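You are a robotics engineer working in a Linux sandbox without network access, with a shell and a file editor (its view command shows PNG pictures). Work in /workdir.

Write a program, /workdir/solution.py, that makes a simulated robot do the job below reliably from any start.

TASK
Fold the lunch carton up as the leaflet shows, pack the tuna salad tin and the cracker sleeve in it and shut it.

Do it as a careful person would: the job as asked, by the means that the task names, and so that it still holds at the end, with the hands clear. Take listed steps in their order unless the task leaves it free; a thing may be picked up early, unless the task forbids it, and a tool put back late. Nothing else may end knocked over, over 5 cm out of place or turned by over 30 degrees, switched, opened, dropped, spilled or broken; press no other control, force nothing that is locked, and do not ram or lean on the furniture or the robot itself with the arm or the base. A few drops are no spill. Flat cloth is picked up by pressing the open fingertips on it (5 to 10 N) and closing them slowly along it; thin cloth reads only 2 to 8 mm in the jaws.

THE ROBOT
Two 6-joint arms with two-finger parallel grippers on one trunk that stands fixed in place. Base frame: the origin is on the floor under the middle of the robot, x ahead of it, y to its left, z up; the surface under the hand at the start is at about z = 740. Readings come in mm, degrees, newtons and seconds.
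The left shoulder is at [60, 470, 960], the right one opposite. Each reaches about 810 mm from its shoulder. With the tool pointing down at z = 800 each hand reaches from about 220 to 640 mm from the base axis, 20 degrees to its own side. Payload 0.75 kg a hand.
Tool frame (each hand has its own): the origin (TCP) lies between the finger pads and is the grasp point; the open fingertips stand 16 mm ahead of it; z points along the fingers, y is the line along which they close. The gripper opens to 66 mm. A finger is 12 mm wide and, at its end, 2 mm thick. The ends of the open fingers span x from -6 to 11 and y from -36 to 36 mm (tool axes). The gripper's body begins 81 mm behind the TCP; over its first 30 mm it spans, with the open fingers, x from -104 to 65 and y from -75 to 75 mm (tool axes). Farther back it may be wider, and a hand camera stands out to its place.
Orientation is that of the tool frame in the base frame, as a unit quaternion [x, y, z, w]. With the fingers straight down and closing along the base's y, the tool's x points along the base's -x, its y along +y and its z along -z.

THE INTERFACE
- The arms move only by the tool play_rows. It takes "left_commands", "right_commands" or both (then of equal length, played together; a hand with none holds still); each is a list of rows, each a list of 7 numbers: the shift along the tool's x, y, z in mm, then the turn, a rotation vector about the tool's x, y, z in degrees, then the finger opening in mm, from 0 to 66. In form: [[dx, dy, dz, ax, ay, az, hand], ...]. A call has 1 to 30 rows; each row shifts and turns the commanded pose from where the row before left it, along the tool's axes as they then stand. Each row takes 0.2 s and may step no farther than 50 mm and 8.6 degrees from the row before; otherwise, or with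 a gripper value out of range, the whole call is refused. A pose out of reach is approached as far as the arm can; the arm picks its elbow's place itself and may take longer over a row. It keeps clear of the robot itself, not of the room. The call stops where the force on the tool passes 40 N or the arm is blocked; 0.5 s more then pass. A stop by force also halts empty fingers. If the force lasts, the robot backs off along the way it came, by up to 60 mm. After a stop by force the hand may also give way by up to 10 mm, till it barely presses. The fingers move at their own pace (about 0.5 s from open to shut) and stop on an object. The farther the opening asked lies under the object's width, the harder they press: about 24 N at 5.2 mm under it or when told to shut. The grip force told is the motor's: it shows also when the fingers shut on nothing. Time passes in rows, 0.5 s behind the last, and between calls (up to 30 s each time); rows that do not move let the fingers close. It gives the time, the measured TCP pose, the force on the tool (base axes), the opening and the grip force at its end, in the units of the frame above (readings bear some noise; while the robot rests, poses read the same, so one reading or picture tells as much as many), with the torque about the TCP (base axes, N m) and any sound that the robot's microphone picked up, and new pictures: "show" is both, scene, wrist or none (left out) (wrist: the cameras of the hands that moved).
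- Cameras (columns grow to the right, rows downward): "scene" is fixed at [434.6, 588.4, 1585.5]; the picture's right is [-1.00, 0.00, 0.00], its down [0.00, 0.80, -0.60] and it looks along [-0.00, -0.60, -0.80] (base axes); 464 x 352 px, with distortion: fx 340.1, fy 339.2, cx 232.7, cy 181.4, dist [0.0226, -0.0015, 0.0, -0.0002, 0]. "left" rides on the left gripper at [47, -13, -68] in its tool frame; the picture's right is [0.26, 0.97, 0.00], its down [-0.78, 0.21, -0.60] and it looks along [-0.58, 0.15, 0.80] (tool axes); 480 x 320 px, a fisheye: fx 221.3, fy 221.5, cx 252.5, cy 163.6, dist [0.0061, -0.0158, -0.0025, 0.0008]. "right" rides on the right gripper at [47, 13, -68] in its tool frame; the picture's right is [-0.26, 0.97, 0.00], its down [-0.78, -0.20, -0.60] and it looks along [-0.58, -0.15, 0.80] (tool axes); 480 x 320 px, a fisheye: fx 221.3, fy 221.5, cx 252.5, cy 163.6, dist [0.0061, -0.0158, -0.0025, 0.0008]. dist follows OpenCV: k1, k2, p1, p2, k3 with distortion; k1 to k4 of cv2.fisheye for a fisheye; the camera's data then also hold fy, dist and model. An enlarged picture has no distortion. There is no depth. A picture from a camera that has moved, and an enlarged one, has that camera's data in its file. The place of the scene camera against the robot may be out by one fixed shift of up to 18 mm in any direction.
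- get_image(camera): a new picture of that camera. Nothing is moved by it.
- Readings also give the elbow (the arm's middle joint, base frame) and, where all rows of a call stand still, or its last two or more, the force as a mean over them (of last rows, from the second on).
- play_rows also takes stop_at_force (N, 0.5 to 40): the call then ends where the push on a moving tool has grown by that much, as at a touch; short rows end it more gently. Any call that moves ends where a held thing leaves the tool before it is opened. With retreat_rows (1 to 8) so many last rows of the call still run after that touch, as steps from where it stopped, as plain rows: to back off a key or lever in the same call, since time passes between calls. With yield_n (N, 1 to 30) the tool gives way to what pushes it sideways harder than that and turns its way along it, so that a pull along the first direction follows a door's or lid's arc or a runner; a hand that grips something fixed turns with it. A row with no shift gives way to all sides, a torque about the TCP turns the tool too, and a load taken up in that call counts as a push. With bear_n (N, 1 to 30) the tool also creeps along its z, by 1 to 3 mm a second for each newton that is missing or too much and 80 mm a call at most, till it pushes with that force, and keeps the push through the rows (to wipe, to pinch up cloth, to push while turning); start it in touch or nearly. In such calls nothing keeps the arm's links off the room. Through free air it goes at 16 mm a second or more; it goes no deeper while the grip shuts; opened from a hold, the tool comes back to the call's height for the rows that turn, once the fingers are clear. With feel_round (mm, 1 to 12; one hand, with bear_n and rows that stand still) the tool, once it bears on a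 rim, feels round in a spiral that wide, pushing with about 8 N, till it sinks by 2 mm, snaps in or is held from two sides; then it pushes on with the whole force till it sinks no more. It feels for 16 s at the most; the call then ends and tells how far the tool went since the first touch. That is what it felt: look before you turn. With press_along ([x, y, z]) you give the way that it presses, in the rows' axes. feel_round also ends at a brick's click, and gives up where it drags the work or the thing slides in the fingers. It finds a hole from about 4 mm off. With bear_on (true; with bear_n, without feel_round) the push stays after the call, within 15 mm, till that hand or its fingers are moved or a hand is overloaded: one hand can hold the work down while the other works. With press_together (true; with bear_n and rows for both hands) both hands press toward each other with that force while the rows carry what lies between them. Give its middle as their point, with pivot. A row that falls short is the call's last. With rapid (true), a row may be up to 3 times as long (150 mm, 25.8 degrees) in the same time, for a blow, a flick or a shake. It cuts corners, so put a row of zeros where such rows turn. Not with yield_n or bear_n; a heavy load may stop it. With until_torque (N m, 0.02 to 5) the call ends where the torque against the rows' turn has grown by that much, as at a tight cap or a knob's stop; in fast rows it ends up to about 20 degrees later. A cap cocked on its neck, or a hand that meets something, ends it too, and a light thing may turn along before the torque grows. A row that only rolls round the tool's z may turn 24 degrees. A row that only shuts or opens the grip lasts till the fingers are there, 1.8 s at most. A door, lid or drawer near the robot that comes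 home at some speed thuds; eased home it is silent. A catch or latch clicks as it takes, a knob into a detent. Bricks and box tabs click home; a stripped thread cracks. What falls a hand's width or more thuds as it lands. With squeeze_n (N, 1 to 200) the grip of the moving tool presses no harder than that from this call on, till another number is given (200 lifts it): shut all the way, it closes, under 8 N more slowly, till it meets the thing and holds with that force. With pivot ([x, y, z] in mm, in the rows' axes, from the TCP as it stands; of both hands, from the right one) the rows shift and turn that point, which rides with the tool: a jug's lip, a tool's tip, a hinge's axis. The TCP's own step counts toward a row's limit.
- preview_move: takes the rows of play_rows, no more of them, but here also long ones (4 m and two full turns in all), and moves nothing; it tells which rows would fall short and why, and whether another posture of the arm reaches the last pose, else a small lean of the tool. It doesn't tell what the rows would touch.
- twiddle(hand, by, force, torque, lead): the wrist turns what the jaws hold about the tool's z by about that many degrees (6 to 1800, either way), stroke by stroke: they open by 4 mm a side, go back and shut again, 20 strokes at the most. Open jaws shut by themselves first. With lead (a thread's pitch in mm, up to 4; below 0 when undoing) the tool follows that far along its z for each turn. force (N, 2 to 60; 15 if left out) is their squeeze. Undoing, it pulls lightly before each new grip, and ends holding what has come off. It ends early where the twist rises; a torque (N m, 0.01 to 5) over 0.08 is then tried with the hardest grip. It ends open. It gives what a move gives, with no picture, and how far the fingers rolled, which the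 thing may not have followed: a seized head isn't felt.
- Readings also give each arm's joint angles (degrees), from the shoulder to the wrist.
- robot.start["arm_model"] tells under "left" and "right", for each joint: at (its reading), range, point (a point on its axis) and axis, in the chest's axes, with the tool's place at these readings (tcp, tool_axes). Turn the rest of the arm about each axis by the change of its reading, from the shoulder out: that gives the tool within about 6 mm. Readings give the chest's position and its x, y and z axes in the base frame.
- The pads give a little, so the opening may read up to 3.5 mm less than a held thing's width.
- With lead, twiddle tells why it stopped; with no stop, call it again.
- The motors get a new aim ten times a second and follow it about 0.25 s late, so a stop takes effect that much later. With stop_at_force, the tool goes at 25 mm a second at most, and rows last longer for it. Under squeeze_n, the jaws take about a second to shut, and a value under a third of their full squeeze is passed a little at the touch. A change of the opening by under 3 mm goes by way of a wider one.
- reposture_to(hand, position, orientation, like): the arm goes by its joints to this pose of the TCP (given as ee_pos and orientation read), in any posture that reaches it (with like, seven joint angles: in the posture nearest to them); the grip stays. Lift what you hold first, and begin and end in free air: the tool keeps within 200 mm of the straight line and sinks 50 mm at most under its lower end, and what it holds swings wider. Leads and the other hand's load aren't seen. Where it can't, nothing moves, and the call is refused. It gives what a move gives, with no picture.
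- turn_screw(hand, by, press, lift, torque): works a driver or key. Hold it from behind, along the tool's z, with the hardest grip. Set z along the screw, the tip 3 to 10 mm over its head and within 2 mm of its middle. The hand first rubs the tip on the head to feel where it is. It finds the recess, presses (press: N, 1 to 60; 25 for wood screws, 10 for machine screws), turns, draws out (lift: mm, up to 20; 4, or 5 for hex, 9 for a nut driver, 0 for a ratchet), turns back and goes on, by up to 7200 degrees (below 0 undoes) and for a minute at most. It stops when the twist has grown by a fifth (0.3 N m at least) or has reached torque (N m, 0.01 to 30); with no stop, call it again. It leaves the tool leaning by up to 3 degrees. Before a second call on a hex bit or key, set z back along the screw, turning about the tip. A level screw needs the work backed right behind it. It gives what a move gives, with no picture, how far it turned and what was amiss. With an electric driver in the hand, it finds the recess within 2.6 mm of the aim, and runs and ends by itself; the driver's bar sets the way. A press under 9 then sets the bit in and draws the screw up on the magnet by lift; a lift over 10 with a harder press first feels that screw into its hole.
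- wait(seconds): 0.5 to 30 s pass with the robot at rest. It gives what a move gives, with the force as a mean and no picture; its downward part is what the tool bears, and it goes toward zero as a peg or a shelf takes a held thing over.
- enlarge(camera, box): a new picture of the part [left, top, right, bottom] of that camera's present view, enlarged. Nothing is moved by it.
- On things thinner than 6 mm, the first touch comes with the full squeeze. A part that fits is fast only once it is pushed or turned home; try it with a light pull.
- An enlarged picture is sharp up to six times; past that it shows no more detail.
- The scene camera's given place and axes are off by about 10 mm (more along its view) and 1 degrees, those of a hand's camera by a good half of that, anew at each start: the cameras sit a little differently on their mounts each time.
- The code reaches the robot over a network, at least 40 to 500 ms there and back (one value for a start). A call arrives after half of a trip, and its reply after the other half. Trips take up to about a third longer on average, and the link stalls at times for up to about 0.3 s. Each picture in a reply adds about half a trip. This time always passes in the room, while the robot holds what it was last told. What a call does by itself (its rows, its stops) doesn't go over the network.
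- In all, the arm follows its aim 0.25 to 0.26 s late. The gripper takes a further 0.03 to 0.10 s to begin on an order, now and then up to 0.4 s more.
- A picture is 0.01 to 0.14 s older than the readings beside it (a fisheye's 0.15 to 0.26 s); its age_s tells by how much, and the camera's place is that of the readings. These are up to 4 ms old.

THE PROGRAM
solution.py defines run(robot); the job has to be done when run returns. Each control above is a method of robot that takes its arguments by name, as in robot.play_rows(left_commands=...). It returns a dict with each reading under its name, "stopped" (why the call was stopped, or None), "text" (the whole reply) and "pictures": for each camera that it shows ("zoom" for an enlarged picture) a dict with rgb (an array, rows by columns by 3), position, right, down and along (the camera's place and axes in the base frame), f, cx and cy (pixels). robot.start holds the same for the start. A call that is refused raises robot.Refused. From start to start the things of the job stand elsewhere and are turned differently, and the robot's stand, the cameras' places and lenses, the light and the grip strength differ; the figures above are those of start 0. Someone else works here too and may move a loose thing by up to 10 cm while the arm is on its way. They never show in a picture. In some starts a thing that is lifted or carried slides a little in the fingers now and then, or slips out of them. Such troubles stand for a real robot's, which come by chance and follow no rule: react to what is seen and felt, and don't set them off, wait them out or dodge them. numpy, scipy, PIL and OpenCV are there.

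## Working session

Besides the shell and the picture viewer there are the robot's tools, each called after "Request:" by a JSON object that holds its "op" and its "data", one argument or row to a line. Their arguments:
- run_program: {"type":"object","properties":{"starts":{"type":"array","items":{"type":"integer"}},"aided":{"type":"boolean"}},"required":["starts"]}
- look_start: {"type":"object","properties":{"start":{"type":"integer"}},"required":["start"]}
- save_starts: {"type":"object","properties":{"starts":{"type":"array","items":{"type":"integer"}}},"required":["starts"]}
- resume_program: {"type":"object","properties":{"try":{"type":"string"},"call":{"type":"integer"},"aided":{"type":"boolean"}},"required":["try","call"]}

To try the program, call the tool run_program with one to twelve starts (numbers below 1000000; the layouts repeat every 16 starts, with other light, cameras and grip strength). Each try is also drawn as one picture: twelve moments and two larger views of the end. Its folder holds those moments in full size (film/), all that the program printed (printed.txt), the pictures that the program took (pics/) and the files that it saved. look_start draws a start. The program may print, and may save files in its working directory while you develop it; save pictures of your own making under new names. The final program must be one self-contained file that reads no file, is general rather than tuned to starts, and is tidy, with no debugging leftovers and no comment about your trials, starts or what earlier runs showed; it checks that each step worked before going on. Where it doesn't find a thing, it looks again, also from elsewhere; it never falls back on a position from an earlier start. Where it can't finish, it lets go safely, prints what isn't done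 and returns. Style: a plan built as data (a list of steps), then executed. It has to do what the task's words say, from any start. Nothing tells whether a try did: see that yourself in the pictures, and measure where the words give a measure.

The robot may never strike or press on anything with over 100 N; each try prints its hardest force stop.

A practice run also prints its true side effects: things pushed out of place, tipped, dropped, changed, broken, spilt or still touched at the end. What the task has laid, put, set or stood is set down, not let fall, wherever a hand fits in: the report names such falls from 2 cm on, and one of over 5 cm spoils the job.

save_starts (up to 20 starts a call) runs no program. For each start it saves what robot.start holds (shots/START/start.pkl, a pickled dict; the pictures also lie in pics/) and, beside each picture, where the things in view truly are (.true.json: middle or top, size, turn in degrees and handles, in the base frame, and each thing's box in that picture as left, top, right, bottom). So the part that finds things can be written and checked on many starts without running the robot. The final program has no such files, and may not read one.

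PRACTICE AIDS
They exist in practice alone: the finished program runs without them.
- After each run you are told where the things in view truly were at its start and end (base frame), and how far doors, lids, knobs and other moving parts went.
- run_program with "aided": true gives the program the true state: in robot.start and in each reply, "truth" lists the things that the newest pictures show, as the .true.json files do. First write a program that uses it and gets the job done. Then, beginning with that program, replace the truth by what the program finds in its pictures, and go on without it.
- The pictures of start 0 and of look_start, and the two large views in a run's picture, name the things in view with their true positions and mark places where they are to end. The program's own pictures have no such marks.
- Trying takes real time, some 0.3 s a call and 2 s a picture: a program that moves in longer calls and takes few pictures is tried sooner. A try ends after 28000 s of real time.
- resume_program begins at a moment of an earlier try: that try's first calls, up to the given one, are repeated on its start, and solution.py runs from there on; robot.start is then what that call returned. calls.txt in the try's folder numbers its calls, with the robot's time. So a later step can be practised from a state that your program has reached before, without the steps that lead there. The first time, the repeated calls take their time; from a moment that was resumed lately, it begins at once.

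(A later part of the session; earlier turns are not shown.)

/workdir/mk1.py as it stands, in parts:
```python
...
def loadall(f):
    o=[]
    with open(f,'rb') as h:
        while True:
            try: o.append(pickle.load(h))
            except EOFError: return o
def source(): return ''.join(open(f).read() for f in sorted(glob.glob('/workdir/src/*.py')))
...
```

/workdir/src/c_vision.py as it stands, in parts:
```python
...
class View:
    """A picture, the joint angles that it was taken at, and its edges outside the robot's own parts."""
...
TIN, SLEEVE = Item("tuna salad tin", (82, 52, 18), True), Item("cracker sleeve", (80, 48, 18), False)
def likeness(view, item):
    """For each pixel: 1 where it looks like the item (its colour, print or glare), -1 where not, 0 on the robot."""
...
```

```bash
cd /workdir; cat src/d_motion.py; sed -n 1,330p src/e_steps.py
```

```text
# ------------------------------------------------------------------ motion

FINGERTIP = np.array([2.0, 0.0, 16.0])
JOINT_LAG = np.array([0.25, 0.65, 0.41, 0.18, 0.05, 0.4])      # degrees that friction holds a joint back
JOINT_SAG = np.array([0.0, 0.17, 0.25, 0.9, 0.45, 0.0])        # degrees per N m of the arm's own weight
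JOINT_STIFFNESS = np.array([1.7, 4.6, 4.1, 1.6, 1.7, 0.18])    # N m per degree
OPEN = 66.0


def sag(hand, q):
    """How far the joints droop under the arm's weight."""
    _, axes, points, joint_axes = forward(hand, q)
    torques = np.cross(joint_axes, points[3] + 47 * axes[:, 2] - points) @ (-9.3 * Z)
    torques[1] += np.cross(joint_axes[1], points[2] - points[1]) @ (-8.9 * Z)
    return JOINT_SAG * torques / 1000


class Trouble(Exception):
    """A step could not be carried out."""


class Pose:
    """Point between the fingertips, tool axes, finger opening and the force to push with."""

    def __init__(self, tip, axes, gap, push=(0, 0, 0)):
        self.tip, self.axes, self.gap, self.push = np.array(tip, float), axes, gap, np.array(push, float)

    def but(self, shift=(0, 0, 0), gap=None, push=(0, 0, 0)):
        return Pose(self.tip + shift, self.axes, self.gap if gap is None else gap, push)

    def back(self, distance, gap=None):
        return self.but(-distance * self.axes[:, 2], gap)


class Arms:
    """Moves the fingertips to true poses, allowing for the arms' errors and their joints' lag."""

    def __init__(self, robot, world):
        self.robot, self.world, self.reply = robot, world, robot.start
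        self.command, self.aimed, self.goal = {}, {}, {}
        self.lead = {hand: np.zeros(6) for hand in HANDS}
        self.trim = {hand: np.zeros(6) for hand in HANDS}
        self.roll = {hand: self.joints(hand)[3] for hand in HANDS}
        self.gap = {hand: min(OPEN, self.opening(hand)) for hand in HANDS}
        self.clicks = 0
        self.anchor()
        self.drop_goals()

    def joints(self, hand):
        return joints_of(self.reply, hand)

    def opening(self, hand):
        return self.reply[hand + "_finger_gap"]

    def pose(self, hand):
        tcp, axes = self.world.tool(hand, self.joints(hand))
        return Pose(tcp + axes @ FINGERTIP, axes, self.gap[hand])

    def miss(self, hand):
        return self.pose(hand).tip - self.goal[hand].tip

    def note(self, reply):
        self.reply = reply
        self.clicks += "click" in reply["text"]

    def wait(self, seconds):
        self.note(self.robot.wait(seconds=seconds))

    def anchor(self):
        """Commands the present poses outright, so that later rows count from known ones."""
        for hand in HANDS:
            q = self.joints(hand)
            tcp, axes = self.command[hand] = forward(hand, q - sag(hand, q))[:2]
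            with suppress(self.robot.Refused):
                self.note(self.robot.reposture_to(
                    hand=hand, position=tcp.tolist(), orientation=Rotation.from_matrix(axes).as_quat().tolist(),
                    like=list(self.reply[hand + "_joint angles"])))

    def drop_goals(self):
        for hand in HANDS:
            self.aimed[hand], self.goal[hand] = self.joints(hand), self.pose(hand)

    def joints_for(self, hand, pose, roll):
        q = self.world.joints_for(hand, pose.tip - pose.axes @ FINGERTIP, pose.axes, roll)
        return None if q is None or (q < JOINT_RANGE[:, 0]).any() or (q > JOINT_RANGE[:, 1]).any() else q

    def solve(self, hand, pose):
        q = self.joints_for(hand, pose, self.roll[hand])
        if q is None:
            raise Trouble(f"the {hand} hand can't reach {pose.tip.round()}")
        return q

    def choose_wrist(self, hand, *poses):
        """Sets the forearm's roll about which the wrist runs most calmly through these poses."""
        options = []
        for roll in range(-150, 151, 15):
            track = [self.joints_for(hand, pose, roll) for pose in poses]
            if all(q is not None for q in track):
                track = np.array(track)
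                strain = np.maximum(abs(track[:, [3, 5]]) - 130, 0).max()
                swing = abs(np.diff(track[:, 3])).sum() + abs(track[:, 3] - roll).max()
                options.append((abs(track[0] - self.aimed[hand]).max() / 2 + 2 * swing + 4 * strain, roll))
        if not options:
            raise Trouble(f"the {hand} hand can't work at {poses[-1].tip.round()}")
        self.roll[hand] = min(options)[1]

    def row_count(self, hand, start, end, step):
        swing = abs(self.solve(hand, end) - start[0]).max()
        turned = np.linalg.norm(rotvec(start[1].axes.T @ end.axes))
        return int(max(np.linalg.norm(end.tip - start[1].tip) / step, turned / 7, swing / 7)) + 1

    def stations(self, hand, start, end, count):
        """Joint angles and poses that take the tip along a straight line while the wrist turns evenly."""
        (first, begin), last = start, self.solve(hand, end)
        for s in np.arange(1, count + 1) / count:
            tip, q = begin.tip + s * (end.tip - begin.tip), first + s * (last - first)
            for _ in range(4):
                tcp, axes = self.world.tool(hand, q)
                points, joint_axes = forward(hand, q)[2:]
                levers = np.cross(joint_axes[:3], tip - points[:3]).T
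                q[:3] += np.degrees(np.linalg.solve(levers, tip - tcp - axes @ FINGERTIP))
            yield q, Pose(tip, axes, end.gap, begin.push + s * (end.push - begin.push))

    def row(self, hand, q, pose):
        """The row that commands these joint angles, plus what it takes to push as the pose asks."""
        self.lead[hand] = np.clip(self.lead[hand] + 4 * (q - self.aimed[hand]), -JOINT_LAG, JOINT_LAG)
        tcp, axes, points, joint_axes = forward(hand, q)
        torques = np.cross(joint_axes, tcp + axes @ FINGERTIP - points) @ pose.push / 1000
        tcp, axes = forward(hand, q + self.lead[hand] + self.trim[hand] - sag(hand, q)
                            + torques / JOINT_STIFFNESS)[:2]
        last_tcp, last_axes = self.command[hand]
        self.command[hand], self.aimed[hand], self.goal[hand] = (tcp, axes), q, pose
        if abs(pose.gap - self.gap[hand]) > 3:
            self.gap[hand] = min(pose.gap, OPEN)
        return [float(x) for x in (*((tcp - last_tcp) @ last_axes), *rotvec(last_axes.T @ axes), self.gap[hand])]

    def play(self, tracks, **options):
        """Plays the hands' stations. Card that slides out of the fingers stops a call, but not the move."""
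        while any(tracks.values()):
            rows = {hand + "_commands": [self.row(hand, *station) for station in track[:30]]
                    for hand, track in tracks.items()}
            size = np.array(list(rows.values()))
            rapid = (np.linalg.norm(size[..., :3], axis=-1).max() > 49
                     or np.linalg.norm(size[..., 3:6], axis=-1).max() > 8.5)
            self.note(self.robot.play_rows(**rows, **options, **({"rapid": True} if rapid else {})))
            slid = re.search(r"stopped in row (\d+).*left the tool", self.reply["text"])
            if self.reply["stopped"] or "out of reach" in self.reply["text"]:
                reason = self.reply["stopped"] or "out of reach"
                self.anchor()
                if not slid:
                    self.drop_goals()
                    raise Trouble(reason)
            tracks = {hand: track[min(int(slid[1]), len(track) - 1) if slid else 30:] for hand, track in tracks.items()}
            if slid:
                count = max(map(len, tracks.values()))
                tracks = {hand: tracks.get(hand, count * [(self.aimed[hand], self.goal[hand])]) for hand in HANDS}

    def move(self, paths, step=35.0, **options):
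        """Moves hands through their poses, the n-th poses of both together, by step mm a row."""
        tracks = {hand: [(self.aimed[hand], self.goal[hand])] for hand in paths}
        for n in range(max(map(len, paths.values()))):
            ends = {hand: path[min(n, len(path) - 1)] for hand, path in paths.items()}
            count = max(self.row_count(hand, tracks[hand][-1], end, step) for hand, end in ends.items())
            for hand, end in ends.items():
                tracks[hand] += self.stations(hand, tracks[hand][-1], end, count)
        self.play({hand: track[1:] for hand, track in tracks.items()}, **options)

    def go(self, hand, *poses, **options):
        self.move({hand: poses}, **options)

    def settle(self, hand):
        """Nudges a free hand on until it reads at its goal."""
        for _ in range(3):
            if np.linalg.norm(self.miss(hand)) < 1:
                break
            error = self.aimed[hand] - self.joints(hand)
            onward = np.sign(error) == np.sign(self.lead[hand])
            turning = ~onward & (abs(error) > 0.12)
            self.trim[hand] = (self.trim[hand] + error * onward) * ~turning
            self.lead[hand][turning] = (np.sign(error) * JOINT_LAG)[turning]
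            self.play({hand: [(self.aimed[hand], self.goal[hand])]})
        self.trim[hand] = np.zeros(6)


# ------------------------------------------------------------ the workplace

class Hinge:
    """A crease: a point on it, the panel's way when flat and when square, and the way along it to the hand."""

    def __init__(self, point, flat, square, side, facing=1):
        self.point, self.flat, self.square, self.side, self.facing = point, flat, square, side, facing

    def out(self, angle):
        return np.cos(np.radians(angle)) * self.flat + np.sin(np.radians(angle)) * self.square

    def at(self, angle, radius, inward=0.0):
        return self.point + radius * self.out(angle) + inward * self.out(angle + 90)

    def next_crease(self, angle, radius):
        """The parallel crease at the panel's far end."""
        return Hinge(self.at(angle, radius), self.out(angle), self.out(angle + 90), self.side, self.facing)

    def side_crease(self, angle, radius, facing=1):
        """The crease up the panel's side."""
        return Hinge(self.at(angle, radius), self.side, self.out(angle + 90), self.out(angle), facing)

    def pose(self, point, plane, lean, gap, finger=0, push=(0, 0, 0)):
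        """Jaws parallel to a panel at angle plane; their middle, or the tip of finger -1 or 1, at the point."""
        c, s = np.cos(np.radians(lean)), np.sin(np.radians(lean))
        z = -c * self.out(plane) - s * self.side
        x = self.facing * (c * self.side - s * self.out(plane))
        return Pose(point - finger * gap / 2 * self.out(plane + 90), np.c_[x, np.cross(z, x), z], gap, push)


class Job(Arms):
    """The arms at work on the carton: where things are, looking, and which hand holds what."""

    def __init__(self, robot):
        super().__init__(robot, World())
        self.holds = {}
        self.middle = 0.0

    @property
    def heading(self):
        return self.world.state[PLACE][2]

    def fold(self, name):
        return self.world.state[FOLDS][NAMES.index(name)]

    def at(self, u, v, z, hand="left"):
        """A point of the carton's frame, with v counted toward the given hand."""
        axes, origin = carton_frame(self.world.state)
        return origin + axes @ [u, v * SIGN[hand], z]

    def ahead(self):
        return turn(Z, self.heading)[:, 0]

    def aside(self, hand):
        return turn(Z, self.heading)[:, 1] * SIGN[hand]

    def spot(self, hand, point, azimuth, tilt, roll, gap):
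        """A pose in the carton's frame, given for the left hand and mirrored for the right one."""
        return Pose(self.at(*point, hand), aim(self.heading + azimuth * SIGN[hand], tilt, roll * SIGN[hand]), gap)

    def wall(self, hand, name, v, facing=1):
        end = 1 if name == "back" else -1
        return Hinge(self.at(end * WALL_U, v, HALF_CARD, hand), end * self.ahead(), Z, self.aside(hand), facing)

    def side(self, hand, u, z=HALF_CARD, facing=1):
        return Hinge(self.at(u, SIDE_V, z, hand), self.aside(hand), Z, -self.ahead(), facing)

    def view(self, hand):
        self.wait(0.5)
        return View(hand, self.robot.get_image(camera=hand)["pictures"][hand], self.joints(hand))

    def scene_view(self):
        """The table in front of the robot as the fixed camera sees it with both arms out of the way."""
        self.move({hand: [Pose((330, 480 * SIGN[hand], 900), aim(0, 0), OPEN)] for hand in HANDS}, step=45)
        whole = View("scene", self.robot.start["pictures"]["scene"])
        corners = whole.pixels(([[x, y, TABLE] for x in (190, 650) for y in (-270, 320)] - whole.eye) @ whole.axes)
        box = np.clip([corners.min(0), corners.max(0)], 0, np.array(whole.clear.shape[::-1]) - 1)
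        return View("scene", self.robot.enlarge(camera="scene", box=box.ravel().tolist())["pictures"]["zoom"])

    def withdraw(self, *hands, azimuth=-85):
        """Takes hands to where they overlook the carton from their own side."""
        paths = {hand: [Pose(self.at(10, 0, 75), aim(azimuth * SIGN[hand], 48), OPEN).back(220)] for hand in hands}
        for hand, path in paths.items():
            self.choose_wrist(hand, *path)
        if paths:
            self.move(paths)

    def look(self, **expected):
        """Measures the carton through both hands' cameras; the named creases may stand at any angle."""
        doubts = np.where(abs(self.world.state[FOLDS]) > 5, 4.0, 2.5) * (np.arange(len(NAMES)) > 0)
        for name, angle in expected.items():
            self.world.state[FOLDS][NAMES.index(name)], doubts[NAMES.index(name)] = angle, 45
        views = [self.view(hand) for hand in HANDS]
        for reach in (14, 110):
            state, agreement = self.world.locate(views, reach, doubts)
            if agreement > 0.5:
                self.world.state = state
                return
        raise Trouble("the carton isn't to be seen where it should be")

    def let_go(self, *hands):
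        """Ends the holds of these hands and withdraws them."""
        for hand in hands:
            pose, hold = self.goal[hand].but(), self.holds.pop(hand, None)
            if hold in ("front", "lid"):
                self.go(hand, pose)
                self.go(hand, pose.but(gap=40))
                self.go(hand, pose.back(80, 40))
            elif hold:
                self.go(hand, pose.but(15 * Z), pose.but(30 * Z).back(80))
        self.withdraw(*hands)

    def back_off(self):
        """After trouble: opens both hands and takes them back the way they point."""
        self.holds.clear()
        self.move({hand: [self.goal[hand].but(gap=max(self.gap[hand], 30))] for hand in HANDS}, squeeze_n=200)
        for hand in HANDS:
            with suppress(Trouble):
                self.go(hand, self.goal[hand].but(10 * Z).back(70), step=20)
        self.withdraw(*HANDS)

    def grip(self, hand, pose, *later):
        """Slides the open jaws over a card's edge and shuts them on it."""
        self.choose_wrist(hand, pose.back(80), pose, *later)
        self.go(hand, pose.back(80, 44))
        self.go(hand, pose.but(gap=44), step=20)
        self.settle(hand)
        self.go(hand, pose.but(gap=0))
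        if not 1 < self.opening(hand) < 6:
            raise Trouble(f"the {hand} hand did not get hold of the card")

    def press(self, hand, pose, force):
        """Holds the carton down with the fingertips."""
        self.choose_wrist(hand, pose.but(30 * Z).back(70), pose)
        self.go(hand, pose.but(30 * Z).back(70), pose.but(9 * Z))
        self.settle(hand)
        self.go(hand, pose, pose.but(push=-force / 3 * Z), pose.but(push=-force * Z), step=3)
        self.holds[hand] = "press"

    def front_pose(self, hand, angle, lean):
        wall = self.wall(hand, "front", 35)
        return wall.pose(wall.at(angle, 43), angle, lean, 0)

    def hold_front(self, hand, x, heading, lean=35, force=16):
        """Grips the front wall, slides the carton to x and the heading, and holds it down there."""
        if self.holds.get(hand) != "front":
            if self.holds:
                self.let_go(*HANDS)
                self.look()
            self.grip(hand, self.front_pose(hand, self.fold("front"), lean))
            self.holds[hand] = "front"
            self.go(hand, self.front_pose(hand, 88, lean), step=5)
        pose, origin, swing = self.goal[hand], self.at(0, 0, 0), turn(Z, heading - self.heading)
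        self.world.state[PLACE] = x, self.middle, heading
        moved = Pose(self.at(0, 0, 0) + swing @ (pose.tip - origin), swing @ pose.axes, 0)
        self.go(hand, pose.but(), moved, moved.but(push=-force * Z), step=10)
        self.look()


# -------------------------------------------------------- finding the blank

# Points of the blank to look at, each with the hand's azimuth, tilt, roll and distance.
SURVEY = [((20, 20), -80, 20, 0, 210), ((60, 0), -110, 40, -40, 190), ((0, 60), -60, 50, -85, 160),
          ((-20, -40), -100, 20, -90, 140), ((120, 20), -35, 55, -20, 170), ((0, -70), -95, 55, 15, 150),
          ((40, 100), -120, 25, 50, 130), ((90, -20), -45, 15, 85, 150), ((-10, 0), -85, 50, 95, 170),
          ((20, 40), -110, 45, 150, 160), ((60, -30), -75, 55, 185, 180), ((30, 20), -20, 20, 160, 150)]


def find_blank(job):
    """Finds the flat blank, and uses it as a target to learn where hands and cameras truly are."""
    views = [job.scene_view()]
    job.world.state = job.world.locate(views, 130, np.zeros(len(NAMES)))[0]
    for hand in HANDS:
        for (x, y), azimuth, tilt, roll, distance in SURVEY:
            point = 390 + x, job.at(x, 0, 0)[1] + y * SIGN[hand], TABLE
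            pose = Pose(point, aim(azimuth * SIGN[hand], tilt, roll * SIGN[hand]), OPEN).back(distance)
            with suppress(Trouble):
                job.choose_wrist(hand, pose)
                job.go(hand, pose)
                views.append(job.view(hand))
        job.withdraw(hand)
    cameras = [view.camera for view in job.world.calibrate(views)]
    if min(map(cameras.count, HANDS)) < len(SURVEY) / 2:
        job.world.state[:PLACE.start] = 0
        raise Trouble("the flat blank wasn't found")


def square_blank(job):
    """Drags the blank square to the robot, between the two things that are to be packed."""
    right, left = sorted(find_item(job, item, hand)[1] for item, hand in zip((TIN, SLEEVE), HANDS))
    job.middle = np.clip(min(max(10, right + 280), (left + right) / 2), -20, 40)
    job.withdraw(*HANDS)
    job.look()
    target = np.array([382, job.middle, 0])

    def touching(lift, force):
        return {hand: [Pose(job.at(10, 112, 4.5 + lift, hand), aim(-90 * SIGN[hand], 35), 0,
                            -force * Z)] for hand in HANDS}

    for _ in range(3):
        start = job.world.state[PLACE].copy()
        if (abs(start - target) < [12, 15, 4]).all():
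            return
        for hand, path in touching(0, 0).items():
            job.choose_wrist(hand, *path)
        job.move(touching(15, 0))
        job.move(touching(0, 0), step=4)
        for share in np.linspace(0, 1.05, 6):
            job.world.state[PLACE] = start + share * (target - start)
            job.move(touching(0, 6), step=8)
        job.move(touching(30, 0), step=10)
        job.withdraw(*HANDS)
        job.look()
    raise Trouble("the blank won't slide")


# --------------------------------------------------------- folding the tray
# Card keeps only a good half of a fold, so each crease is bent far beyond square.

def scoop_front(job):
    """Presses a fingertip against the flat front wall's cut edge and lifts the wall by friction."""
    wall, hold, lean = job.wall("left", "front", 30), job.goal["right"], 47

    def tip(angle, radius):
        return wall.pose(wall.at(angle, radius), 80 + 0.6 * angle, lean, OPEN, -1)

    def braced(poses, step):
        job.move({"left": poses, "right": [hold.but(push=hold.push - p.push * [0.8, 0.8, 0]) for p in poses]}, step)

    start = tip(0, 69).but(3 * Z)
    job.choose_wrist("left", start.but(70 * Z), *(tip(angle, 62) for angle in (0, 25, 50, 75)))
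    job.go("left", start.but(70 * Z), start.but(12 * Z))
    job.settle("left")
    job.go("left", start, start.but(push=-5 * Z), step=3)
    height = 3 + job.miss("left")[2]

    def lifting(angle, lift):
        return tip(angle, 62).but(height * wall.out(90 + 0.6 * angle),
                                  push=lift * wall.out(angle + 90) - 12 * wall.out(angle))

    braced(3 * [lifting(0, -3)], 6)
    braced([lifting(angle, 4) for angle in range(5, 76, 10)], 8)
    braced([tip(45, 87), tip(45, 87).back(70)], 15)


def raise_front(job):
    job.press("right", job.spot("right", (30, 0, 5), -122, 45, -30, 0), 22)
    job.look()
    for _ in range(4):
        if job.fold("front") < 16:
            scoop_front(job)
            job.withdraw("left")
            job.look(front=30)
    wall, start = job.wall("left", "front", 22), job.fold("front")
    if start < 16:
        raise Trouble("the front wall stays flat")

    def pushing(angle, force=0):
        point = wall.at(angle, 62, -HALF_CARD) - 14 * wall.out(max(80, angle))
        return wall.pose(point, 80, 40, OPEN, -1, force * wall.out(angle + 90))

    job.choose_wrist("left", pushing(start), pushing(157))
    job.go("left", pushing(start).but(10 * wall.flat + 40 * Z))
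    job.go("left", pushing(start).but(10 * wall.flat), pushing(start), step=12)
    job.go("left", *(pushing(angle, 3) for angle in np.linspace(start + 10, 157, 10)), step=10)
    job.wait(20)
    job.go("left", *(pushing(angle) for angle in np.linspace(140, 70, 5)), pushing(70).back(60), step=15)
    job.let_go(*HANDS)


def raise_back(job):
    """Tips the blank up by its front wall, puts a finger under the lid and sweeps it over."""
    job.hold_front("right", 370, 20, lean=50, force=0)
    wall, hold, aside = job.wall("left", "back", 42), job.goal["right"], job.aside("left")

    def under(angle, radius=179, tilt=58):
        axes = aim(job.heading - 85, tilt, -90)
        return Pose(wall.at(angle, radius, np.interp(angle, [10, 90, 135], [-18, -8, -4])) - 33 * axes[:, 1], axes, OPEN)

    start = max(10, job.fold("back") - 8)
    sweep = [under(angle) for angle in np.linspace(start, 130, 12)]
    sweep += [under(138, 179, 25), under(140, 110, 25), under(142, 52, 25)]
    job.choose_wrist("left", sweep[0].but(60 * aside + 50 * Z), *sweep[::2])
    job.go("left", sweep[0].but(70 * aside + 90 * Z), sweep[0].but(60 * aside))
    if start == 10:
        job.go("right", job.front_pose("right", 46, 50).but(35 * Z), step=8)
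    job.go("left", sweep[0], step=15)
    job.go("right", hold, step=8)
    job.let_go("right")
    job.press("right", job.spot("right", (10, 136, 5), -90, 45, 0, 0), 22)
    job.go("left", *sweep, step=16)
    job.go("left", under(150, 52, 25), under(160, 52, 25).but(push=-3 * Z), step=3)
    job.wait(25)
    job.go("left", under(140, 52, 25), under(135, 179, 25), under(125), under(100), under(75), step=20)
    job.go("left", under(75).but(120 * aside))
    job.let_go(*HANDS)


def fold_front_ear(job, hand):
    """Sweeps the ear round with one finger and pinches it flat against its wall."""
    job.hold_front(OTHER[hand], 390, 0)
    ear = job.wall(hand, "front", EAR_V).side_crease(job.fold("front"), 38, -1)

    def sweeping(angle, force=0):
        point, slant = ear.at(angle, np.interp(angle, [100, 170], [26, 23]), -HALF_CARD), \
            np.interp(angle, [0, 90, 170], [26, 22, 3])
        gap = np.clip((point - ear.point) @ ear.out(90 - slant) + 3, 0, OPEN)
        return ear.pose(point, -slant, 23, gap, 1, force * ear.out(angle + 90))

    start = sweeping(-33)
    job.choose_wrist(hand, start.but(50 * ear.flat + 50 * Z), *(sweeping(angle) for angle in range(0, 181, 30)))
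    job.go(hand, start.but(50 * ear.flat + 60 * Z), start.but(40 * ear.flat + 10 * Z), start, step=25)
    job.go(hand, *(sweeping(angle, np.interp(angle, [90, 150], [2, 0])) for angle in range(0, 177, 16)), step=7)
    job.go(hand, sweeping(176).but(gap=0))
    job.go(hand, sweeping(130), sweeping(100).but(gap=50))
    job.go(hand, sweeping(100).but(50 * ear.flat + 20 * Z, 50))


def fold_back_ear(job, hand):
    """Pushes the ear round with shut fingers."""
    if OTHER[hand] not in job.holds:
        job.hold_front(OTHER[hand], 390, 0)
    ear = job.wall(hand, "back", EAR_V).side_crease(job.fold("back") + 4, 38)

    def pushing(angle, force=0, clear=5):
        axes = aim(job.heading + np.interp(angle, [0, 90], [-100, -58]) * SIGN[hand], 48)
        return Pose(ear.at(angle, 30, -clear), axes, 0, force * ear.out(angle + 90))
```

```bash
cd /workdir; sed -n 331,700p src/e_steps.py; cat dev1.py mk1.py ed.py
```

```text
    start, sweep = pushing(-12, clear=16), [pushing(angle, 1) for angle in np.linspace(-12, 145, 11)]
    job.choose_wrist(hand, start.back(60), *sweep[::2])
    job.go(hand, start.but(70 * ear.flat + 70 * Z), start.but(40 * ear.flat + 10 * Z), start, step=25)
    job.go(hand, *sweep, step=8)
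    job.go(hand, *(pushing(angle) for angle in np.linspace(130, 75, 4)), step=10)
    job.go(hand, pushing(75).back(70))


def raise_side(job, hand):
    """Lifts the carton by its front wall, sets it down on a finger under the outer wall and folds that up."""
    holder = OTHER[hand]
    job.hold_front(holder, 405, 8 * SIGN[hand])
    side, hold = job.side(hand, -15), job.goal[holder]
    lean = 82 if job.fold(holder + " outer") > 80 else 63

    def under(angle):
        return side.pose(side.at(angle, 51, -HALF_CARD), np.interp(angle, [31, 90], [25, 58]), 12, OPEN, -1)

    start = side.pose(side.at(0, 44, 55), 8, 12, OPEN, -1)
    job.choose_wrist(hand, start.back(100), start, *(under(angle) for angle in range(31, 91, 14)))
    job.go(hand, start.but(105 * side.flat + 78 * Z), start.but(105 * side.flat + 8 * Z))
    lifted = job.front_pose(holder, lean, 35)
    job.go(holder, hold.but(), lifted.but(88 * Z), step=10)
    job.go(hand, start.but(30 * side.flat), start, step=12)
    job.move({hand: [under(31)], holder: [lifted.but(45 * Z), hold.but(), hold]}, step=6)
    job.go(hand, *(under(angle) for angle in np.linspace(40, 88, 5)), step=10)
    job.go(hand, *(under(angle) for angle in np.linspace(75, 35, 4)), step=12)
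    job.go(hand, under(35).back(100))


def roll_side(job, hand):
    """Straddles the side flap, rolls its inner wall over the ears and wipes it down toward the slot."""
    holder, first = OTHER[hand], job.fold(OTHER[hand] + " outer") < 80
    if holder not in job.holds:
        job.hold_front(holder, 405, 8 * SIGN[hand])

    def rising(share):
        side = job.side(hand, -5, facing=-1)
        return side.pose(side.at(17 + 73 * share, 108 - 12 * share, -2), 40, 15, max(share - 0.2, 0) * 70, 1)

    def rolling(angle):
        top = job.side(hand, -5, 64.5, -1)
        slant = np.interp(angle, [0, 90, 160, 180], [55, 42, 5, -8])
        radius = np.interp(angle, [0, 90, 155, 170, 180], [28, 37, 47, 43, 38])
        point = top.at(90 + angle, radius, -HALF_CARD) + 6.7 * top.out(90 + min(angle, 90))
        gap = (2 - (point - top.point) @ top.flat) / np.cos(np.radians(slant))
        return top.pose(point, 90 - slant, 15, max(gap, 56 if angle < 90 else 15.5), 1)

    def lid_pose(back, lid):
        crease = job.wall(holder, "back", 42, -1).next_crease(back, WALL_HEIGHT)
        return crease.pose(crease.at(lid, 62.5), lid, 45, 0, push=-2 * Z)

    aside = job.aside(hand)
    job.choose_wrist(hand, rising(0), *(rolling(angle) for angle in range(0, 181, 20)))
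    job.go(hand, rising(0).but(50 * aside + 110 * Z), rising(0).but(50 * aside + 4 * Z))
    job.go(hand, rising(0), step=20)
    if first:
        job.let_go(holder)
        job.look()
        job.grip(holder, lid_pose(job.fold("back"), job.fold("lid")), lid_pose(91, 8))
        job.holds[holder] = "lid"
        upright = lid_pose(91, 8)
        job.go(holder, lid_pose(85, 3), step=3)
        job.look(back=80)
    job.go(hand, *(rising(share) for share in (0.2, 0.4, 0.6, 0.8, 1)), step=8)
    job.go(hand, *(rolling(angle) for angle in range(10, 70, 11)), step=4)
    if first:
        job.go(holder, upright, step=3)
    job.go(hand, *(rolling(angle) for angle in range(70, 181, 10)), step=4)
    end = rolling(180)
    job.go(hand, end.but(7 * Z), step=3)
    job.go(hand, end.but(7 * Z, 0), squeeze_n=5)
    job.go(hand, end.but(-10 * Z, 0), step=2)
    job.go(hand, end.but(gap=20))
    job.go(hand, end.but(gap=40), squeeze_n=200)
    job.go(hand, end.but(55 * Z + 12 * job.ahead(), 40), end.but(60 * Z + 12 * job.ahead() + 60 * aside, 40))
    if first:
        job.go(holder, lid_pose(85, 4), step=4)
        job.let_go(*HANDS)


def latch_side(job, hand):
    """Presses on the top of the double wall until its tab is in the slot."""
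    if OTHER[hand] not in job.holds:
        job.hold_front(OTHER[hand], 400, 0)
    job.press(hand, job.spot(hand, (-3, 69, 66), -90, 56, 180, 0), 10)
    job.let_go(hand)


def place_tray(job):
    job.hold_front("left", 356, 0, force=0)
    job.let_go(*HANDS)


# ------------------------------------------------------------------ packing

def sight_item(job, item, hand, height, middle, reach):
    """Place of the item as the hand's camera sees it now, or None."""
    view = job.view(hand)
    place, sure = item_lying(view, camera_of(view, job.world.state), item, height, middle, reach)
    return place if sure > 0.55 else None


def find_item(job, item, first):
    """Looks over one half of the table after the other; gives the item's x, y and heading."""
    for hand in (first, OTHER[first]):
        for x, y in ((340, 330), (420, 410), (270, 260), (430, 260)):
            pose = Pose((x, y * SIGN[hand], TABLE + 190), aim(-90 * SIGN[hand], 25, 180), OPEN)
            job.choose_wrist(hand, pose)
            job.go(hand, pose)
            place = sight_item(job, item, hand, TABLE, (400, 290 * SIGN[hand]), 230)
            if place is not None:
                return place
        job.withdraw(hand)
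    raise Trouble(f"the {item.name} isn't to be seen")


def pick_item(job, item, hand, place):
    """Grips the item across its width, looking again from just above it."""
    for _ in range(3):
        azimuth = (place[2] + 90 * SIGN[hand] + 90) % 180 - 90 - 90 * SIGN[hand]
        pose = Pose([*place[:2], TABLE + 9] + 14 * turn(Z, azimuth)[:, 0], aim(azimuth, 21, 180), OPEN)
        if np.linalg.norm(job.goal[hand].tip - pose.tip - 30 * Z) < 12:
            job.go(hand, pose.but(20 * Z))
            job.settle(hand)
            job.go(hand, pose, step=8)
            job.settle(hand)
            job.go(hand, pose.but(gap=0))
            if abs(job.opening(hand) - item.size[1]) < 5:
                return
            job.go(hand, pose, pose.but(60 * Z))
            break
        job.choose_wrist(hand, pose.but(80 * Z), pose)
        job.go(hand, pose.but(60 * Z), pose.but(30 * Z))
        place = sight_item(job, item, hand, TABLE, place, 60)
        if place is None:
            break
    raise Trouble(f"the {item.name} wasn't where it had been seen")


def pack_item(job, item, first, v, lean, height):
    place = find_item(job, item, first)
    hand = "left" if place[1] > job.at(0, 0, 0)[1] else "right"
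    pick_item(job, item, hand, place)
    down = Pose(job.at(15, v, height), turn(job.ahead(), lean) @ aim(job.heading, 21, 180), 0)
    over = down.but(85 * Z - 20 * job.ahead())
    job.choose_wrist(hand, job.goal[hand], over, down)
    job.go(hand, job.goal[hand].but(40 * Z), over.but(200 * job.aside(hand)), over, down.but(65 * Z))
    job.view(hand)
    if job.opening(hand) < item.size[1] - 8:
        raise Trouble(f"the {item.name} slipped out of the fingers")
    job.settle(hand)
    job.go(hand, down.but(12 * Z), step=15)
    job.settle(hand)
    job.go(hand, down, step=4)
    job.go(hand, down.but(gap=item.size[1] + 4))
    job.go(hand, down.back(110, item.size[1] + 4), step=15)
    place = sight_item(job, item, hand, TABLE + 2 * HALF_CARD, job.at(0, v, 0), 30)


# ----------------------------------------------------------------- shutting

def hold_ridge(job, hand):
    if job.holds.get(hand) != "press":
        if job.holds:
            job.let_go(*HANDS)
            job.look()
        job.press(hand, job.spot(hand, (-13, 71, 68), -90, 52, 180, 44), 18)
        job.look()


def lid_crease(job, hand, v, back):
    return job.wall(hand, "back", v).next_crease(back, WALL_HEIGHT)


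def fold_wing(job, hand):
    """Turns the wing in by its edge, then pinches it flat against the lid."""
    hold_ridge(job, OTHER[hand])
    wing = lid_crease(job, hand, WING_V, job.fold("back")).side_crease(job.fold("lid"), 52)
    if job.fold(hand + " wing") < 40:
        arc = [wing.pose(wing.at(angle, 22), angle, 45, 0) for angle in np.linspace(job.fold(hand + " wing"), 110, 12)]
        rest = wing.pose(wing.at(60, 22), 60, 45, 0)
        job.grip(hand, *arc)
        job.go(hand, *arc, step=5)
        job.go(hand, arc[-3], rest, step=5)
        job.go(hand, rest.but(gap=30))
        job.go(hand, rest.back(70, 30))

    def pinching(depth, gap, force=0):
        return wing.pose(wing.at(180, depth), 0, 20, gap, push=-force * wing.flat)

    job.choose_wrist(hand, pinching(-70, OPEN), pinching(44, 0))
    job.go(hand, pinching(-80, OPEN), pinching(-40, OPEN), step=25)
    job.go(hand, pinching(32, OPEN, 2), step=6)
    job.go(hand, pinching(36, 56, 1), pinching(39, 46, 1), pinching(42, 30, 1), pinching(44, 15, 1), step=3)
    job.go(hand, *4 * [pinching(44, 0)])
    job.go(hand, pinching(38, 40), pinching(25, OPEN), pinching(-70, OPEN), step=15)


def fold_tuck(job):
    hold_ridge(job, "right")
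    tuck = lid_crease(job, "left", -5, job.fold("back")).next_crease(job.fold("lid"), LID_LENGTH)

    def holding(angle):
        return tuck.pose(tuck.at(angle, 20), angle, 42, 0)

    arc = [holding(angle) for angle in np.linspace(job.fold("tuck"), 100, 10)]
    job.choose_wrist("left", arc[0].back(80), *arc)
    job.go("left", arc[0].back(80, 44).but(100 * tuck.side))
    job.grip("left", *arc)
    job.go("left", *arc, step=5)
    job.go("left", holding(75), holding(55), step=5)
    job.go("left", holding(55).but(gap=30))
    job.go("left", holding(55).back(70, 30))


def shut_lid(job):
    """Takes lid and tuck flap in the fork of the jaws, steers the flap in behind the front wall and presses."""
    job.let_go(*job.holds)
    job.look()
    job.press("right", job.spot("right", (-25, 75, 68), -90, 52, 180, 0), 20)
    job.look()
    gap, back = 46, job.fold("back")

    def tuck_crease(ajar, back):
        return lid_crease(job, "left", -20, back).next_crease(180 - ajar - back, LID_LENGTH)

    def forking(ajar, tucked, slant, force, back=91, seat=2):
        tuck = tuck_crease(ajar, back)
        return tuck.pose(tuck.at(tucked, 42, -HALF_CARD), ajar - 90 + slant, 25, gap, 1,
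                         force * tuck.square - seat * tuck.flat)

    def pressing(ajar, force):
        tuck = tuck_crease(ajar, 91)
        return tuck.pose(tuck.at(0, -42, -HALF_CARD), 2 * ajar - 90, 25, gap, -1, force * tuck.square)

    ajar = 180 - back - job.fold("lid")
    slant = 0.6 * (68 - ajar)
    start = forking(ajar, job.fold("tuck") - 10, slant, 0, back, 0)
    swing = [forking(a, np.interp(a, [55, 85], [115, 104]), 0.7 * (67 - a), np.interp(a, [55, 75], [1, 2]))
             for a in range(82, 27, -6) if a < ajar]
    job.choose_wrist("left", start.but(25 * Z), *swing[::3])
    job.go("left", start.but(25 * Z + 90 * job.aside("left")), start.but(20 * Z), start)
    job.go("left", *(forking(ajar, tucked, slant, 0, back) for tucked in (70, 85, 100)), step=4)
    job.go("left", *swing, *(pressing(a, 1) for a in (24, 18, 12)), step=3)
    job.let_go("right")
    job.go("left", pressing(6, 2), pressing(0, 3), step=2)
    job.wait(25)
    job.go("left", pressing(0, 0).but(gap=60))
    job.go("left", pressing(0, 0).but(70 * Z, 60), step=10)


# ----------------------------------------------------------------- the plan

# A step names what it does, how, and the range of angles in which it has to leave certain creases.
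Step = namedtuple("Step", "name action arguments creases")
EARS_OUT = {end: {f"{hand} {end} ear": (-45, 25) for hand in HANDS} for end in ("front", "back")}

PLAN = [
    Step("find the blank", find_blank, (), None),
    Step("square the blank", square_blank, (), None),
    Step("raise the front wall", raise_front, (), {"front": (80, 100), **EARS_OUT["front"]}),
    Step("raise the back wall", raise_back, (), {"back": (78, 98), **EARS_OUT["back"]}),
    *(step for hand in HANDS for step in (
        Step(f"fold the {hand} front ear in", fold_front_ear, (hand,), {f"{hand} front ear": (60, 125)}),
        Step(f"fold the {hand} back ear in", fold_back_ear, (hand,), {f"{hand} back ear": (48, 100)}))),
    *(step for hand in HANDS for step in (
        Step(f"raise the {hand} side wall", raise_side, (hand,), {f"{hand} outer": (27, 70), f"{hand} top": (-45, 45)}),
        Step(f"roll the {hand} inner wall in", roll_side, (hand,),
             {f"{hand} outer": (80, 100), f"{hand} top": (50, 110), f"{hand} inner": (70, 130)}),
        Step(f"latch the {hand} tab", latch_side, (hand,), {}))),
    Step("place the tray", place_tray, (), {}),
    Step("pack the tuna salad tin", pack_item, (TIN, "left", -30, -15, 18), {}),
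    Step("pack the cracker sleeve", pack_item, (SLEEVE, "right", 26, 0, 25), {}),
    *(Step(f"fold the {hand} lid wing", fold_wing, (hand,), {f"{hand} wing": (88, 106)}) for hand in HANDS[::-1]),
    Step("fold the tuck flap", fold_tuck, (), {"tuck": (35, 75)}),
    Step("shut the lid", shut_lid, (), {"lid": (84, 98), "tuck": (75, 105)}),
]


def carry_out(job, step):
    """Does a step and checks the carton afterwards."""
    step.action(job, *step.arguments)
    if step.creases is not None:
        job.withdraw(*(hand for hand in HANDS if hand not in job.holds))
        job.look(**{name: np.mean(limits) for name, limits in step.creases.items()})
        for name, (low, high) in step.creases.items():
            if not low <= job.fold(name) <= high:
                raise Trouble(f"the {name} crease stands at {job.fold(name):.0f} degrees")


def attempt(job, step):
    """Tries a step a few times, backing off and looking again after trouble; tells whether it got done."""
    for count in range(3):
        try:
            if count and step.creases is not None:
                job.look(**{name: job.fold(name) for name in step.creases})
            carry_out(job, step)
            return True
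        except (Trouble, job.robot.Refused) as trouble:
            print(f"Trying to {step.name}: {trouble}")
            with suppress(Trouble, job.robot.Refused):
                job.back_off()
    return False


def run(robot):
    job = Job(robot)
    for number, step in enumerate(PLAN):
        if not attempt(job, step):
            print("Not done:", "; ".join(left.name for left in PLAN[number:]))
            return
    print("The carton is folded, packed and shut.")


# ---- development wrapper
import pickle,base64,sys,traceback,time,zlib
np.set_printoptions(precision=1,suppress=True,linewidth=200)
OPT=__OPT__
CKPT=__CKPT__
SH={'front':'F','back':'B','lid':'L','tuck':'T'}
def sh(n): return SH.get(n) or ''.join(w[0] for w in n.split())
TN={'front':'front wall','back':'back wall','lid':'lid','tuck':'tuck flap'}
for _h in HANDS: TN.update({f'{_h} {a}':f'{_h} {b}' for a,b in (('front ear','front ear'),('back ear','back ear'),('outer','outer wall'),('top','wall top'),('inner','inner wall'),('wing','lid wing'))})
def log(*a):
    with open('log.txt','a') as f: print(*a,file=f)
def save(name,x):
    with open(name,'ab') as f: pickle.dump(x,f)
class Spy:
    def __init__(s,r): s.r=r;s.start=r.start;s.Refused=r.Refused;s.n=0;s.T={};s.t=0
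    def __getattr__(s,k):
        def f(**kw):
            s.n+=1
            try: r=getattr(s.r,k)(**kw)
            except s.Refused as e: log('  REFUSED',k,str(e)[:150]);raise
            s.T.update({t['name']:t for t in r.get('truth',[])} if r.get('pictures') else {});s.t=r.get('time',s.t)
            ex=[l[:70] for l in r['text'].split('\n') if not l.startswith(('time','left_','right_','chest')) and 'joints allow' not in l and 'stops so' not in l]
            if ex and (k in('play_rows','wait') or 'heard' in r['text']): log('   TEXT',s.n,where(),ex)
            return r
        return f
def where():
    f=sys._getframe(2)
    while f.f_back and f.f_code.co_name in ('f','play','move','go','settle','braced','look','_look','wait','view','_move','_view'): f=f.f_back
    return f'{f.f_code.co_name}:{f.f_lineno-f.f_code.co_firstlineno}'
def true_state(job):
    T=job.robot.T;x=np.full(FOLDS.stop,np.nan)
    M={'front wall':(-48.9,0),'back wall':(48.9,0),'left outer wall':(0,83.3),'right outer wall':(0,-83.3)}
    a=[complex(*v) for k,v in M.items() if 'lunch carton '+k in T];b=[complex(*T['lunch carton '+k]['pivot'][:2]) for k in M if 'lunch carton '+k in T]
    if 'lunch carton' in T:
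        t=T['lunch carton'];a+=[30,-30];b+=[complex(*t['centre'][:2])+k*np.exp(1j*np.radians((t['yaw']+180)%180-90)) for k in (30,-30)]
    if len(a)>1:
        a=np.array(a);b=np.array(b);w=((b-b.mean())*(a-a.mean()).conj()).sum();w/=abs(w);o=b.mean()-w*a.mean()
        g=getattr(job,'gauge',(1,0));o=o*g[0]+g[1];x[PLACE]=o.real,o.imag,np.degrees(np.angle(w*g[0]))
    for n,t in TN.items():
        if 'lunch carton '+t in T: x[FOLDS][NAMES.index(n)]=T['lunch carton '+t]['now']
    return x
_locate=World.locate
def locate(w,views,reach,doubts):
    job=JOB[0];t0=time.process_time();out=_locate(w,views,reach,doubts);st,ag=out[:2];x=true_state(job)
    if views[0].camera!='scene' and not hasattr(job,'gauge') and not np.isnan(x[36]):
        g=np.exp(1j*np.radians(st[38]-x[38]));job.gauge=g,complex(*st[36:38])-g*complex(*x[36:38]);x=true_state(job)
    save('looks.pkl',dict(n=job.robot.n,where=where(),step=STEP[0],prior=w.state.copy(),reach=reach,doubts=doubts,truth=x,views=[(v.camera,v.picture,v.joints) for v in views],tilt=job.robot.T.get('lunch carton',{}).get('tilt')))
    e=st-x;fs=[]
    for k,n in enumerate(NAMES):
        t,m=x[FOLDS][k],st[FOLDS][k]
        if doubts[k]>6 or abs(t-m)>5 or n in SH and abs(m)>4 or abs(t-LAST.get(n,0))>5: fs.append(f'{sh(n)}={m:.0f}'+('' if abs(t-m)<2 else f'({t:.0f})'))
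        if t==t: LAST[n]=t
    log('  LOOK',job.robot.n,st[PLACE],'err',e[PLACE],'ag %.2f'%ag,'tilt',job.robot.T.get('lunch carton',{}).get('tilt'),*fs,'WIDE'*(reach>50))
    if OPT.get('override') and views[0].camera!='scene': return (np.where(np.isnan(x),st,x),1,*out[2:])
    return out
World.locate=locate;LAST={};JOB=[];STEP=['']
_look=Job.look
def look(s,*a,**k): s.robot.T={};return _look(s,*a,**k)
Job.look=look
_vw=Job.view
def _view(s,h):
    v=_vw(s,h)
    if sys._getframe(1).f_code.co_name not in('look','<listcomp>'): save('views.pkl',dict(n=s.robot.n,where=where(),step=STEP[0],state=s.world.state.copy(),view=(h,v.picture,v.joints),T=dict(s.robot.T),gauge=getattr(s,'gauge',(1,0)),gap=s.opening(h)))
    return v
Job.view=_view
_sight=sight_item
def sight_item(job,item,*a):
    job.robot.T={};p=_sight(job,item,*a);t=job.robot.T.get(item.name);e=''
    if t:
        g=getattr(job,'gauge',(1,0));o=complex(*t['centre'][:2])*g[0]+g[1];e=np.array([o.real,o.imag,(t['yaw']+90)%180-90,t['centre'][2],t['tilt']])
    log('  ITEM',job.robot.n,item.name[:4],p,e);return p
_mv=Arms.move
def _move(s,paths,*a,**k):
    _mv(s,paths,*a,**k)
    for h in paths:
        R=turn(Z,s.heading);m=s.miss(h)@R
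        with open('moves.txt','a') as f: print(s.robot.n,where(),h[0],'at',(s.pose(h).tip-s.at(0,0,0))@R,'miss',m,'F',np.array(s.reply[h+'_contact_force'])@R,'g',s.opening(h),'BRANCH'*int(abs(s.joints(h)[3]-s.aimed[h][3])>45),file=f)
    w=where()
    if any(w.startswith(p) for p in OPT.get('peek',())): peek(s,*paths)
Arms.move=_move
def peek(job,*hs):
    job.robot.T={}
    for h in (OPT.get('cam') or hs[:1]): job.robot.get_image(camera=h)
    x=true_state(job);log('   PEEK',job.robot.n,where(),x[PLACE],job.robot.T.get('lunch carton',{}).get('tilt'),*[f'{sh(n)}={t:.0f}' for n,t in zip(NAMES,x[FOLDS]) if abs(t-LAST.get(n,0))>2]);LAST.update({n:t for n,t in zip(NAMES,x[FOLDS]) if abs(t-LAST.get(n,0))>2})
_print=print
def print(*a,**k):
    if 'file' in k: _print(*a,**k)
    else: log('PRINT',*a)
KEEP='command aimed goal lead trim roll gap clicks holds middle gauge reply'.split()
def run(robot):
    robot=Spy(robot);first=0
    if CKPT:
        c=pickle.loads(zlib.decompress(base64.b64decode(CKPT)));job=Job.__new__(Job);job.robot=robot;job.world=World();job.world.state=c.pop('state');robot.n=c.pop('n');first=[s.name for s in PLAN].index(c.pop('step'));LAST.update(c.pop('last'))
        job.__dict__.update(c);job.goal={h:Pose(*g) for h,g in c['goal'].items()}
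    else: job=Job(robot)
    JOB.append(job)
    for step in PLAN[first:]:
        c={k:v for k,v in job.__dict__.items() if k not in('robot','world')};c['goal']={h:(p.tip,p.axes,p.gap,p.push) for h,p in job.goal.items()};c['reply']={k:v for k,v in job.reply.items() if k not in('pictures','truth')}
        save('ckpt.pkl',dict(c,state=job.world.state,n=robot.n,step=step.name,last=LAST));STEP[0]=step.name
        log('STEP',step.name,robot.n,robot.t)
        if OPT.get('until') and OPT['until'] in step.name: return
        if not attempt(job,step): log('FAILED',step.name);return
    log('DONE',robot.n,robot.t)
"""mk1.py [opt=..] [from=RUN:stepword] ; 'final' builds the plain file"""
import sys,pickle,base64,zlib,glob
def loadall(f):
    o=[]
    with open(f,'rb') as h:
        while True:
            try: o.append(pickle.load(h))
            except EOFError: return o
def source(): return ''.join(open(f).read() for f in sorted(glob.glob('/workdir/src/*.py')))
if __name__=='__main__':
    s=source();opt={};ck=None
    if sys.argv[1:]!=['final']:
        for a in sys.argv[1:]:
            k,v=a.split('=')
            if k=='from':
                r,w=v.split(':');c=[c for c in loadall(glob.glob(f'runs/{r}*/ckpt.pkl')[0]) if w in c['step']][0];print('resume',r,c['n'],c['step']);ck=base64.b64encode(zlib.compress(pickle.dumps(c)))
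            else: opt[k]=v.split(',') if k in('peek','cam') else v
        s+=open('dev1.py').read().replace('__OPT__',repr(opt)).replace('__CKPT__',repr(ck))
    open('solution.py','w').write(s)
def ed(f,*pairs):
    f=f if '.' in f else __import__('glob').glob(f'/workdir/src/{f}_*.py')[0]
    s=open(f).read()
    for a,b in zip(pairs[::2],pairs[1::2]):
        if s.count(a)!=1: print('!!',s.count(a),a[:70]);continue
        s=s.replace(a,b)
    open(f,'w').write(s)
def fn(f,name,new,after=None):
    """replace (or insert after another) a top-level function or a method"""
    import re
    f=f if '.' in f else __import__('glob').glob(f'/workdir/src/{f}_*.py')[0]
    s=open(f).read();m=re.search(r'^( *)(def|class) '+(after or name)+r'[(:]',s,re.M);ind=len(m[1])
    e=re.compile(r'\n+(?= {0,%d}\S)|\n*\Z'%ind).search(s,m.end())
    new=new.strip('\n')
    s=s[:e.start()]+('\n\n' if ind else '\n\n\n')+new+s[e.start():] if after else s[:m.start()]+new+s[e.start() if new else e.end():]
    open(f,'w').write(s)
```

```bash
cd /workdir; cat > t11.py <<'E'
import sys,mk1,numpy as np,cv2
exec(mk1.source())
rows=[]
for s in (0,4,9):
    V=[v for v in mk1.loadall(f'runs/072_start{s}/views.pkl') if 'sight' in v['where']][:4]
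    r=[];r2=[]
    for k,v in enumerate(V):
        w=View(*v['view']);it=TIN if k<2 else SLEEVE
        r.append(w.picture['rgb']);r2.append(np.dstack([(likeness(w,it)*127+128).astype(np.uint8)]*3))
    rows+=[np.hstack(r),np.hstack(r2)]
im=np.vstack(rows);cv2.imwrite('v/m.png',cv2.resize(im,None,fx=.6,fy=.6,interpolation=cv2.INTER_AREA)[...,::-1])
E
python3 t11.py; head -8 runs/072_start4/log.txt runs/072_start9/log.txt
```

```text
==> runs/072_start4/log.txt <==
STEP find the blank 2 1.8
  LOOK 4 [376.5 -32.9  36.3] err [22.5  0.4 -0.7] ag 0.41 tilt 0 WIDE
STEP square the blank 78 145.1
  ITEM 81 tuna [355.1 304.4  78. ] [357. 306.  78. 749.   0.]
  ITEM 84 crac None [ 389. -297.  -64.  749.    0.]
  ITEM 87 crac None [ 389. -297.  -64.  749.    0.]
  ITEM 90 crac None [ 389. -297.  -64.  749.    0.]
  ITEM 93 crac None [ 389. -297.  -64.  749.    0.]

==> runs/072_start9/log.txt <==
STEP find the blank 2 1.6
  LOOK 4 [366.8  78.5 -33.3] err [ -1.3 -10.4   0.5] ag 0.96 tilt 0 WIDE
STEP square the blank 78 125.0
  ITEM 81 tuna [377.3 350.5  67.6] [379. 353.  68. 749.   0.]
  ITEM 84 crac None [ 370. -192.   56.  749.    0.]
  ITEM 87 crac None [ 370. -192.   56.  749.    0.]
  ITEM 90 crac None [ 370. -192.   56.  749.    0.]
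  ITEM 93 crac None [ 370. -192.   56.  749.    0.]
```

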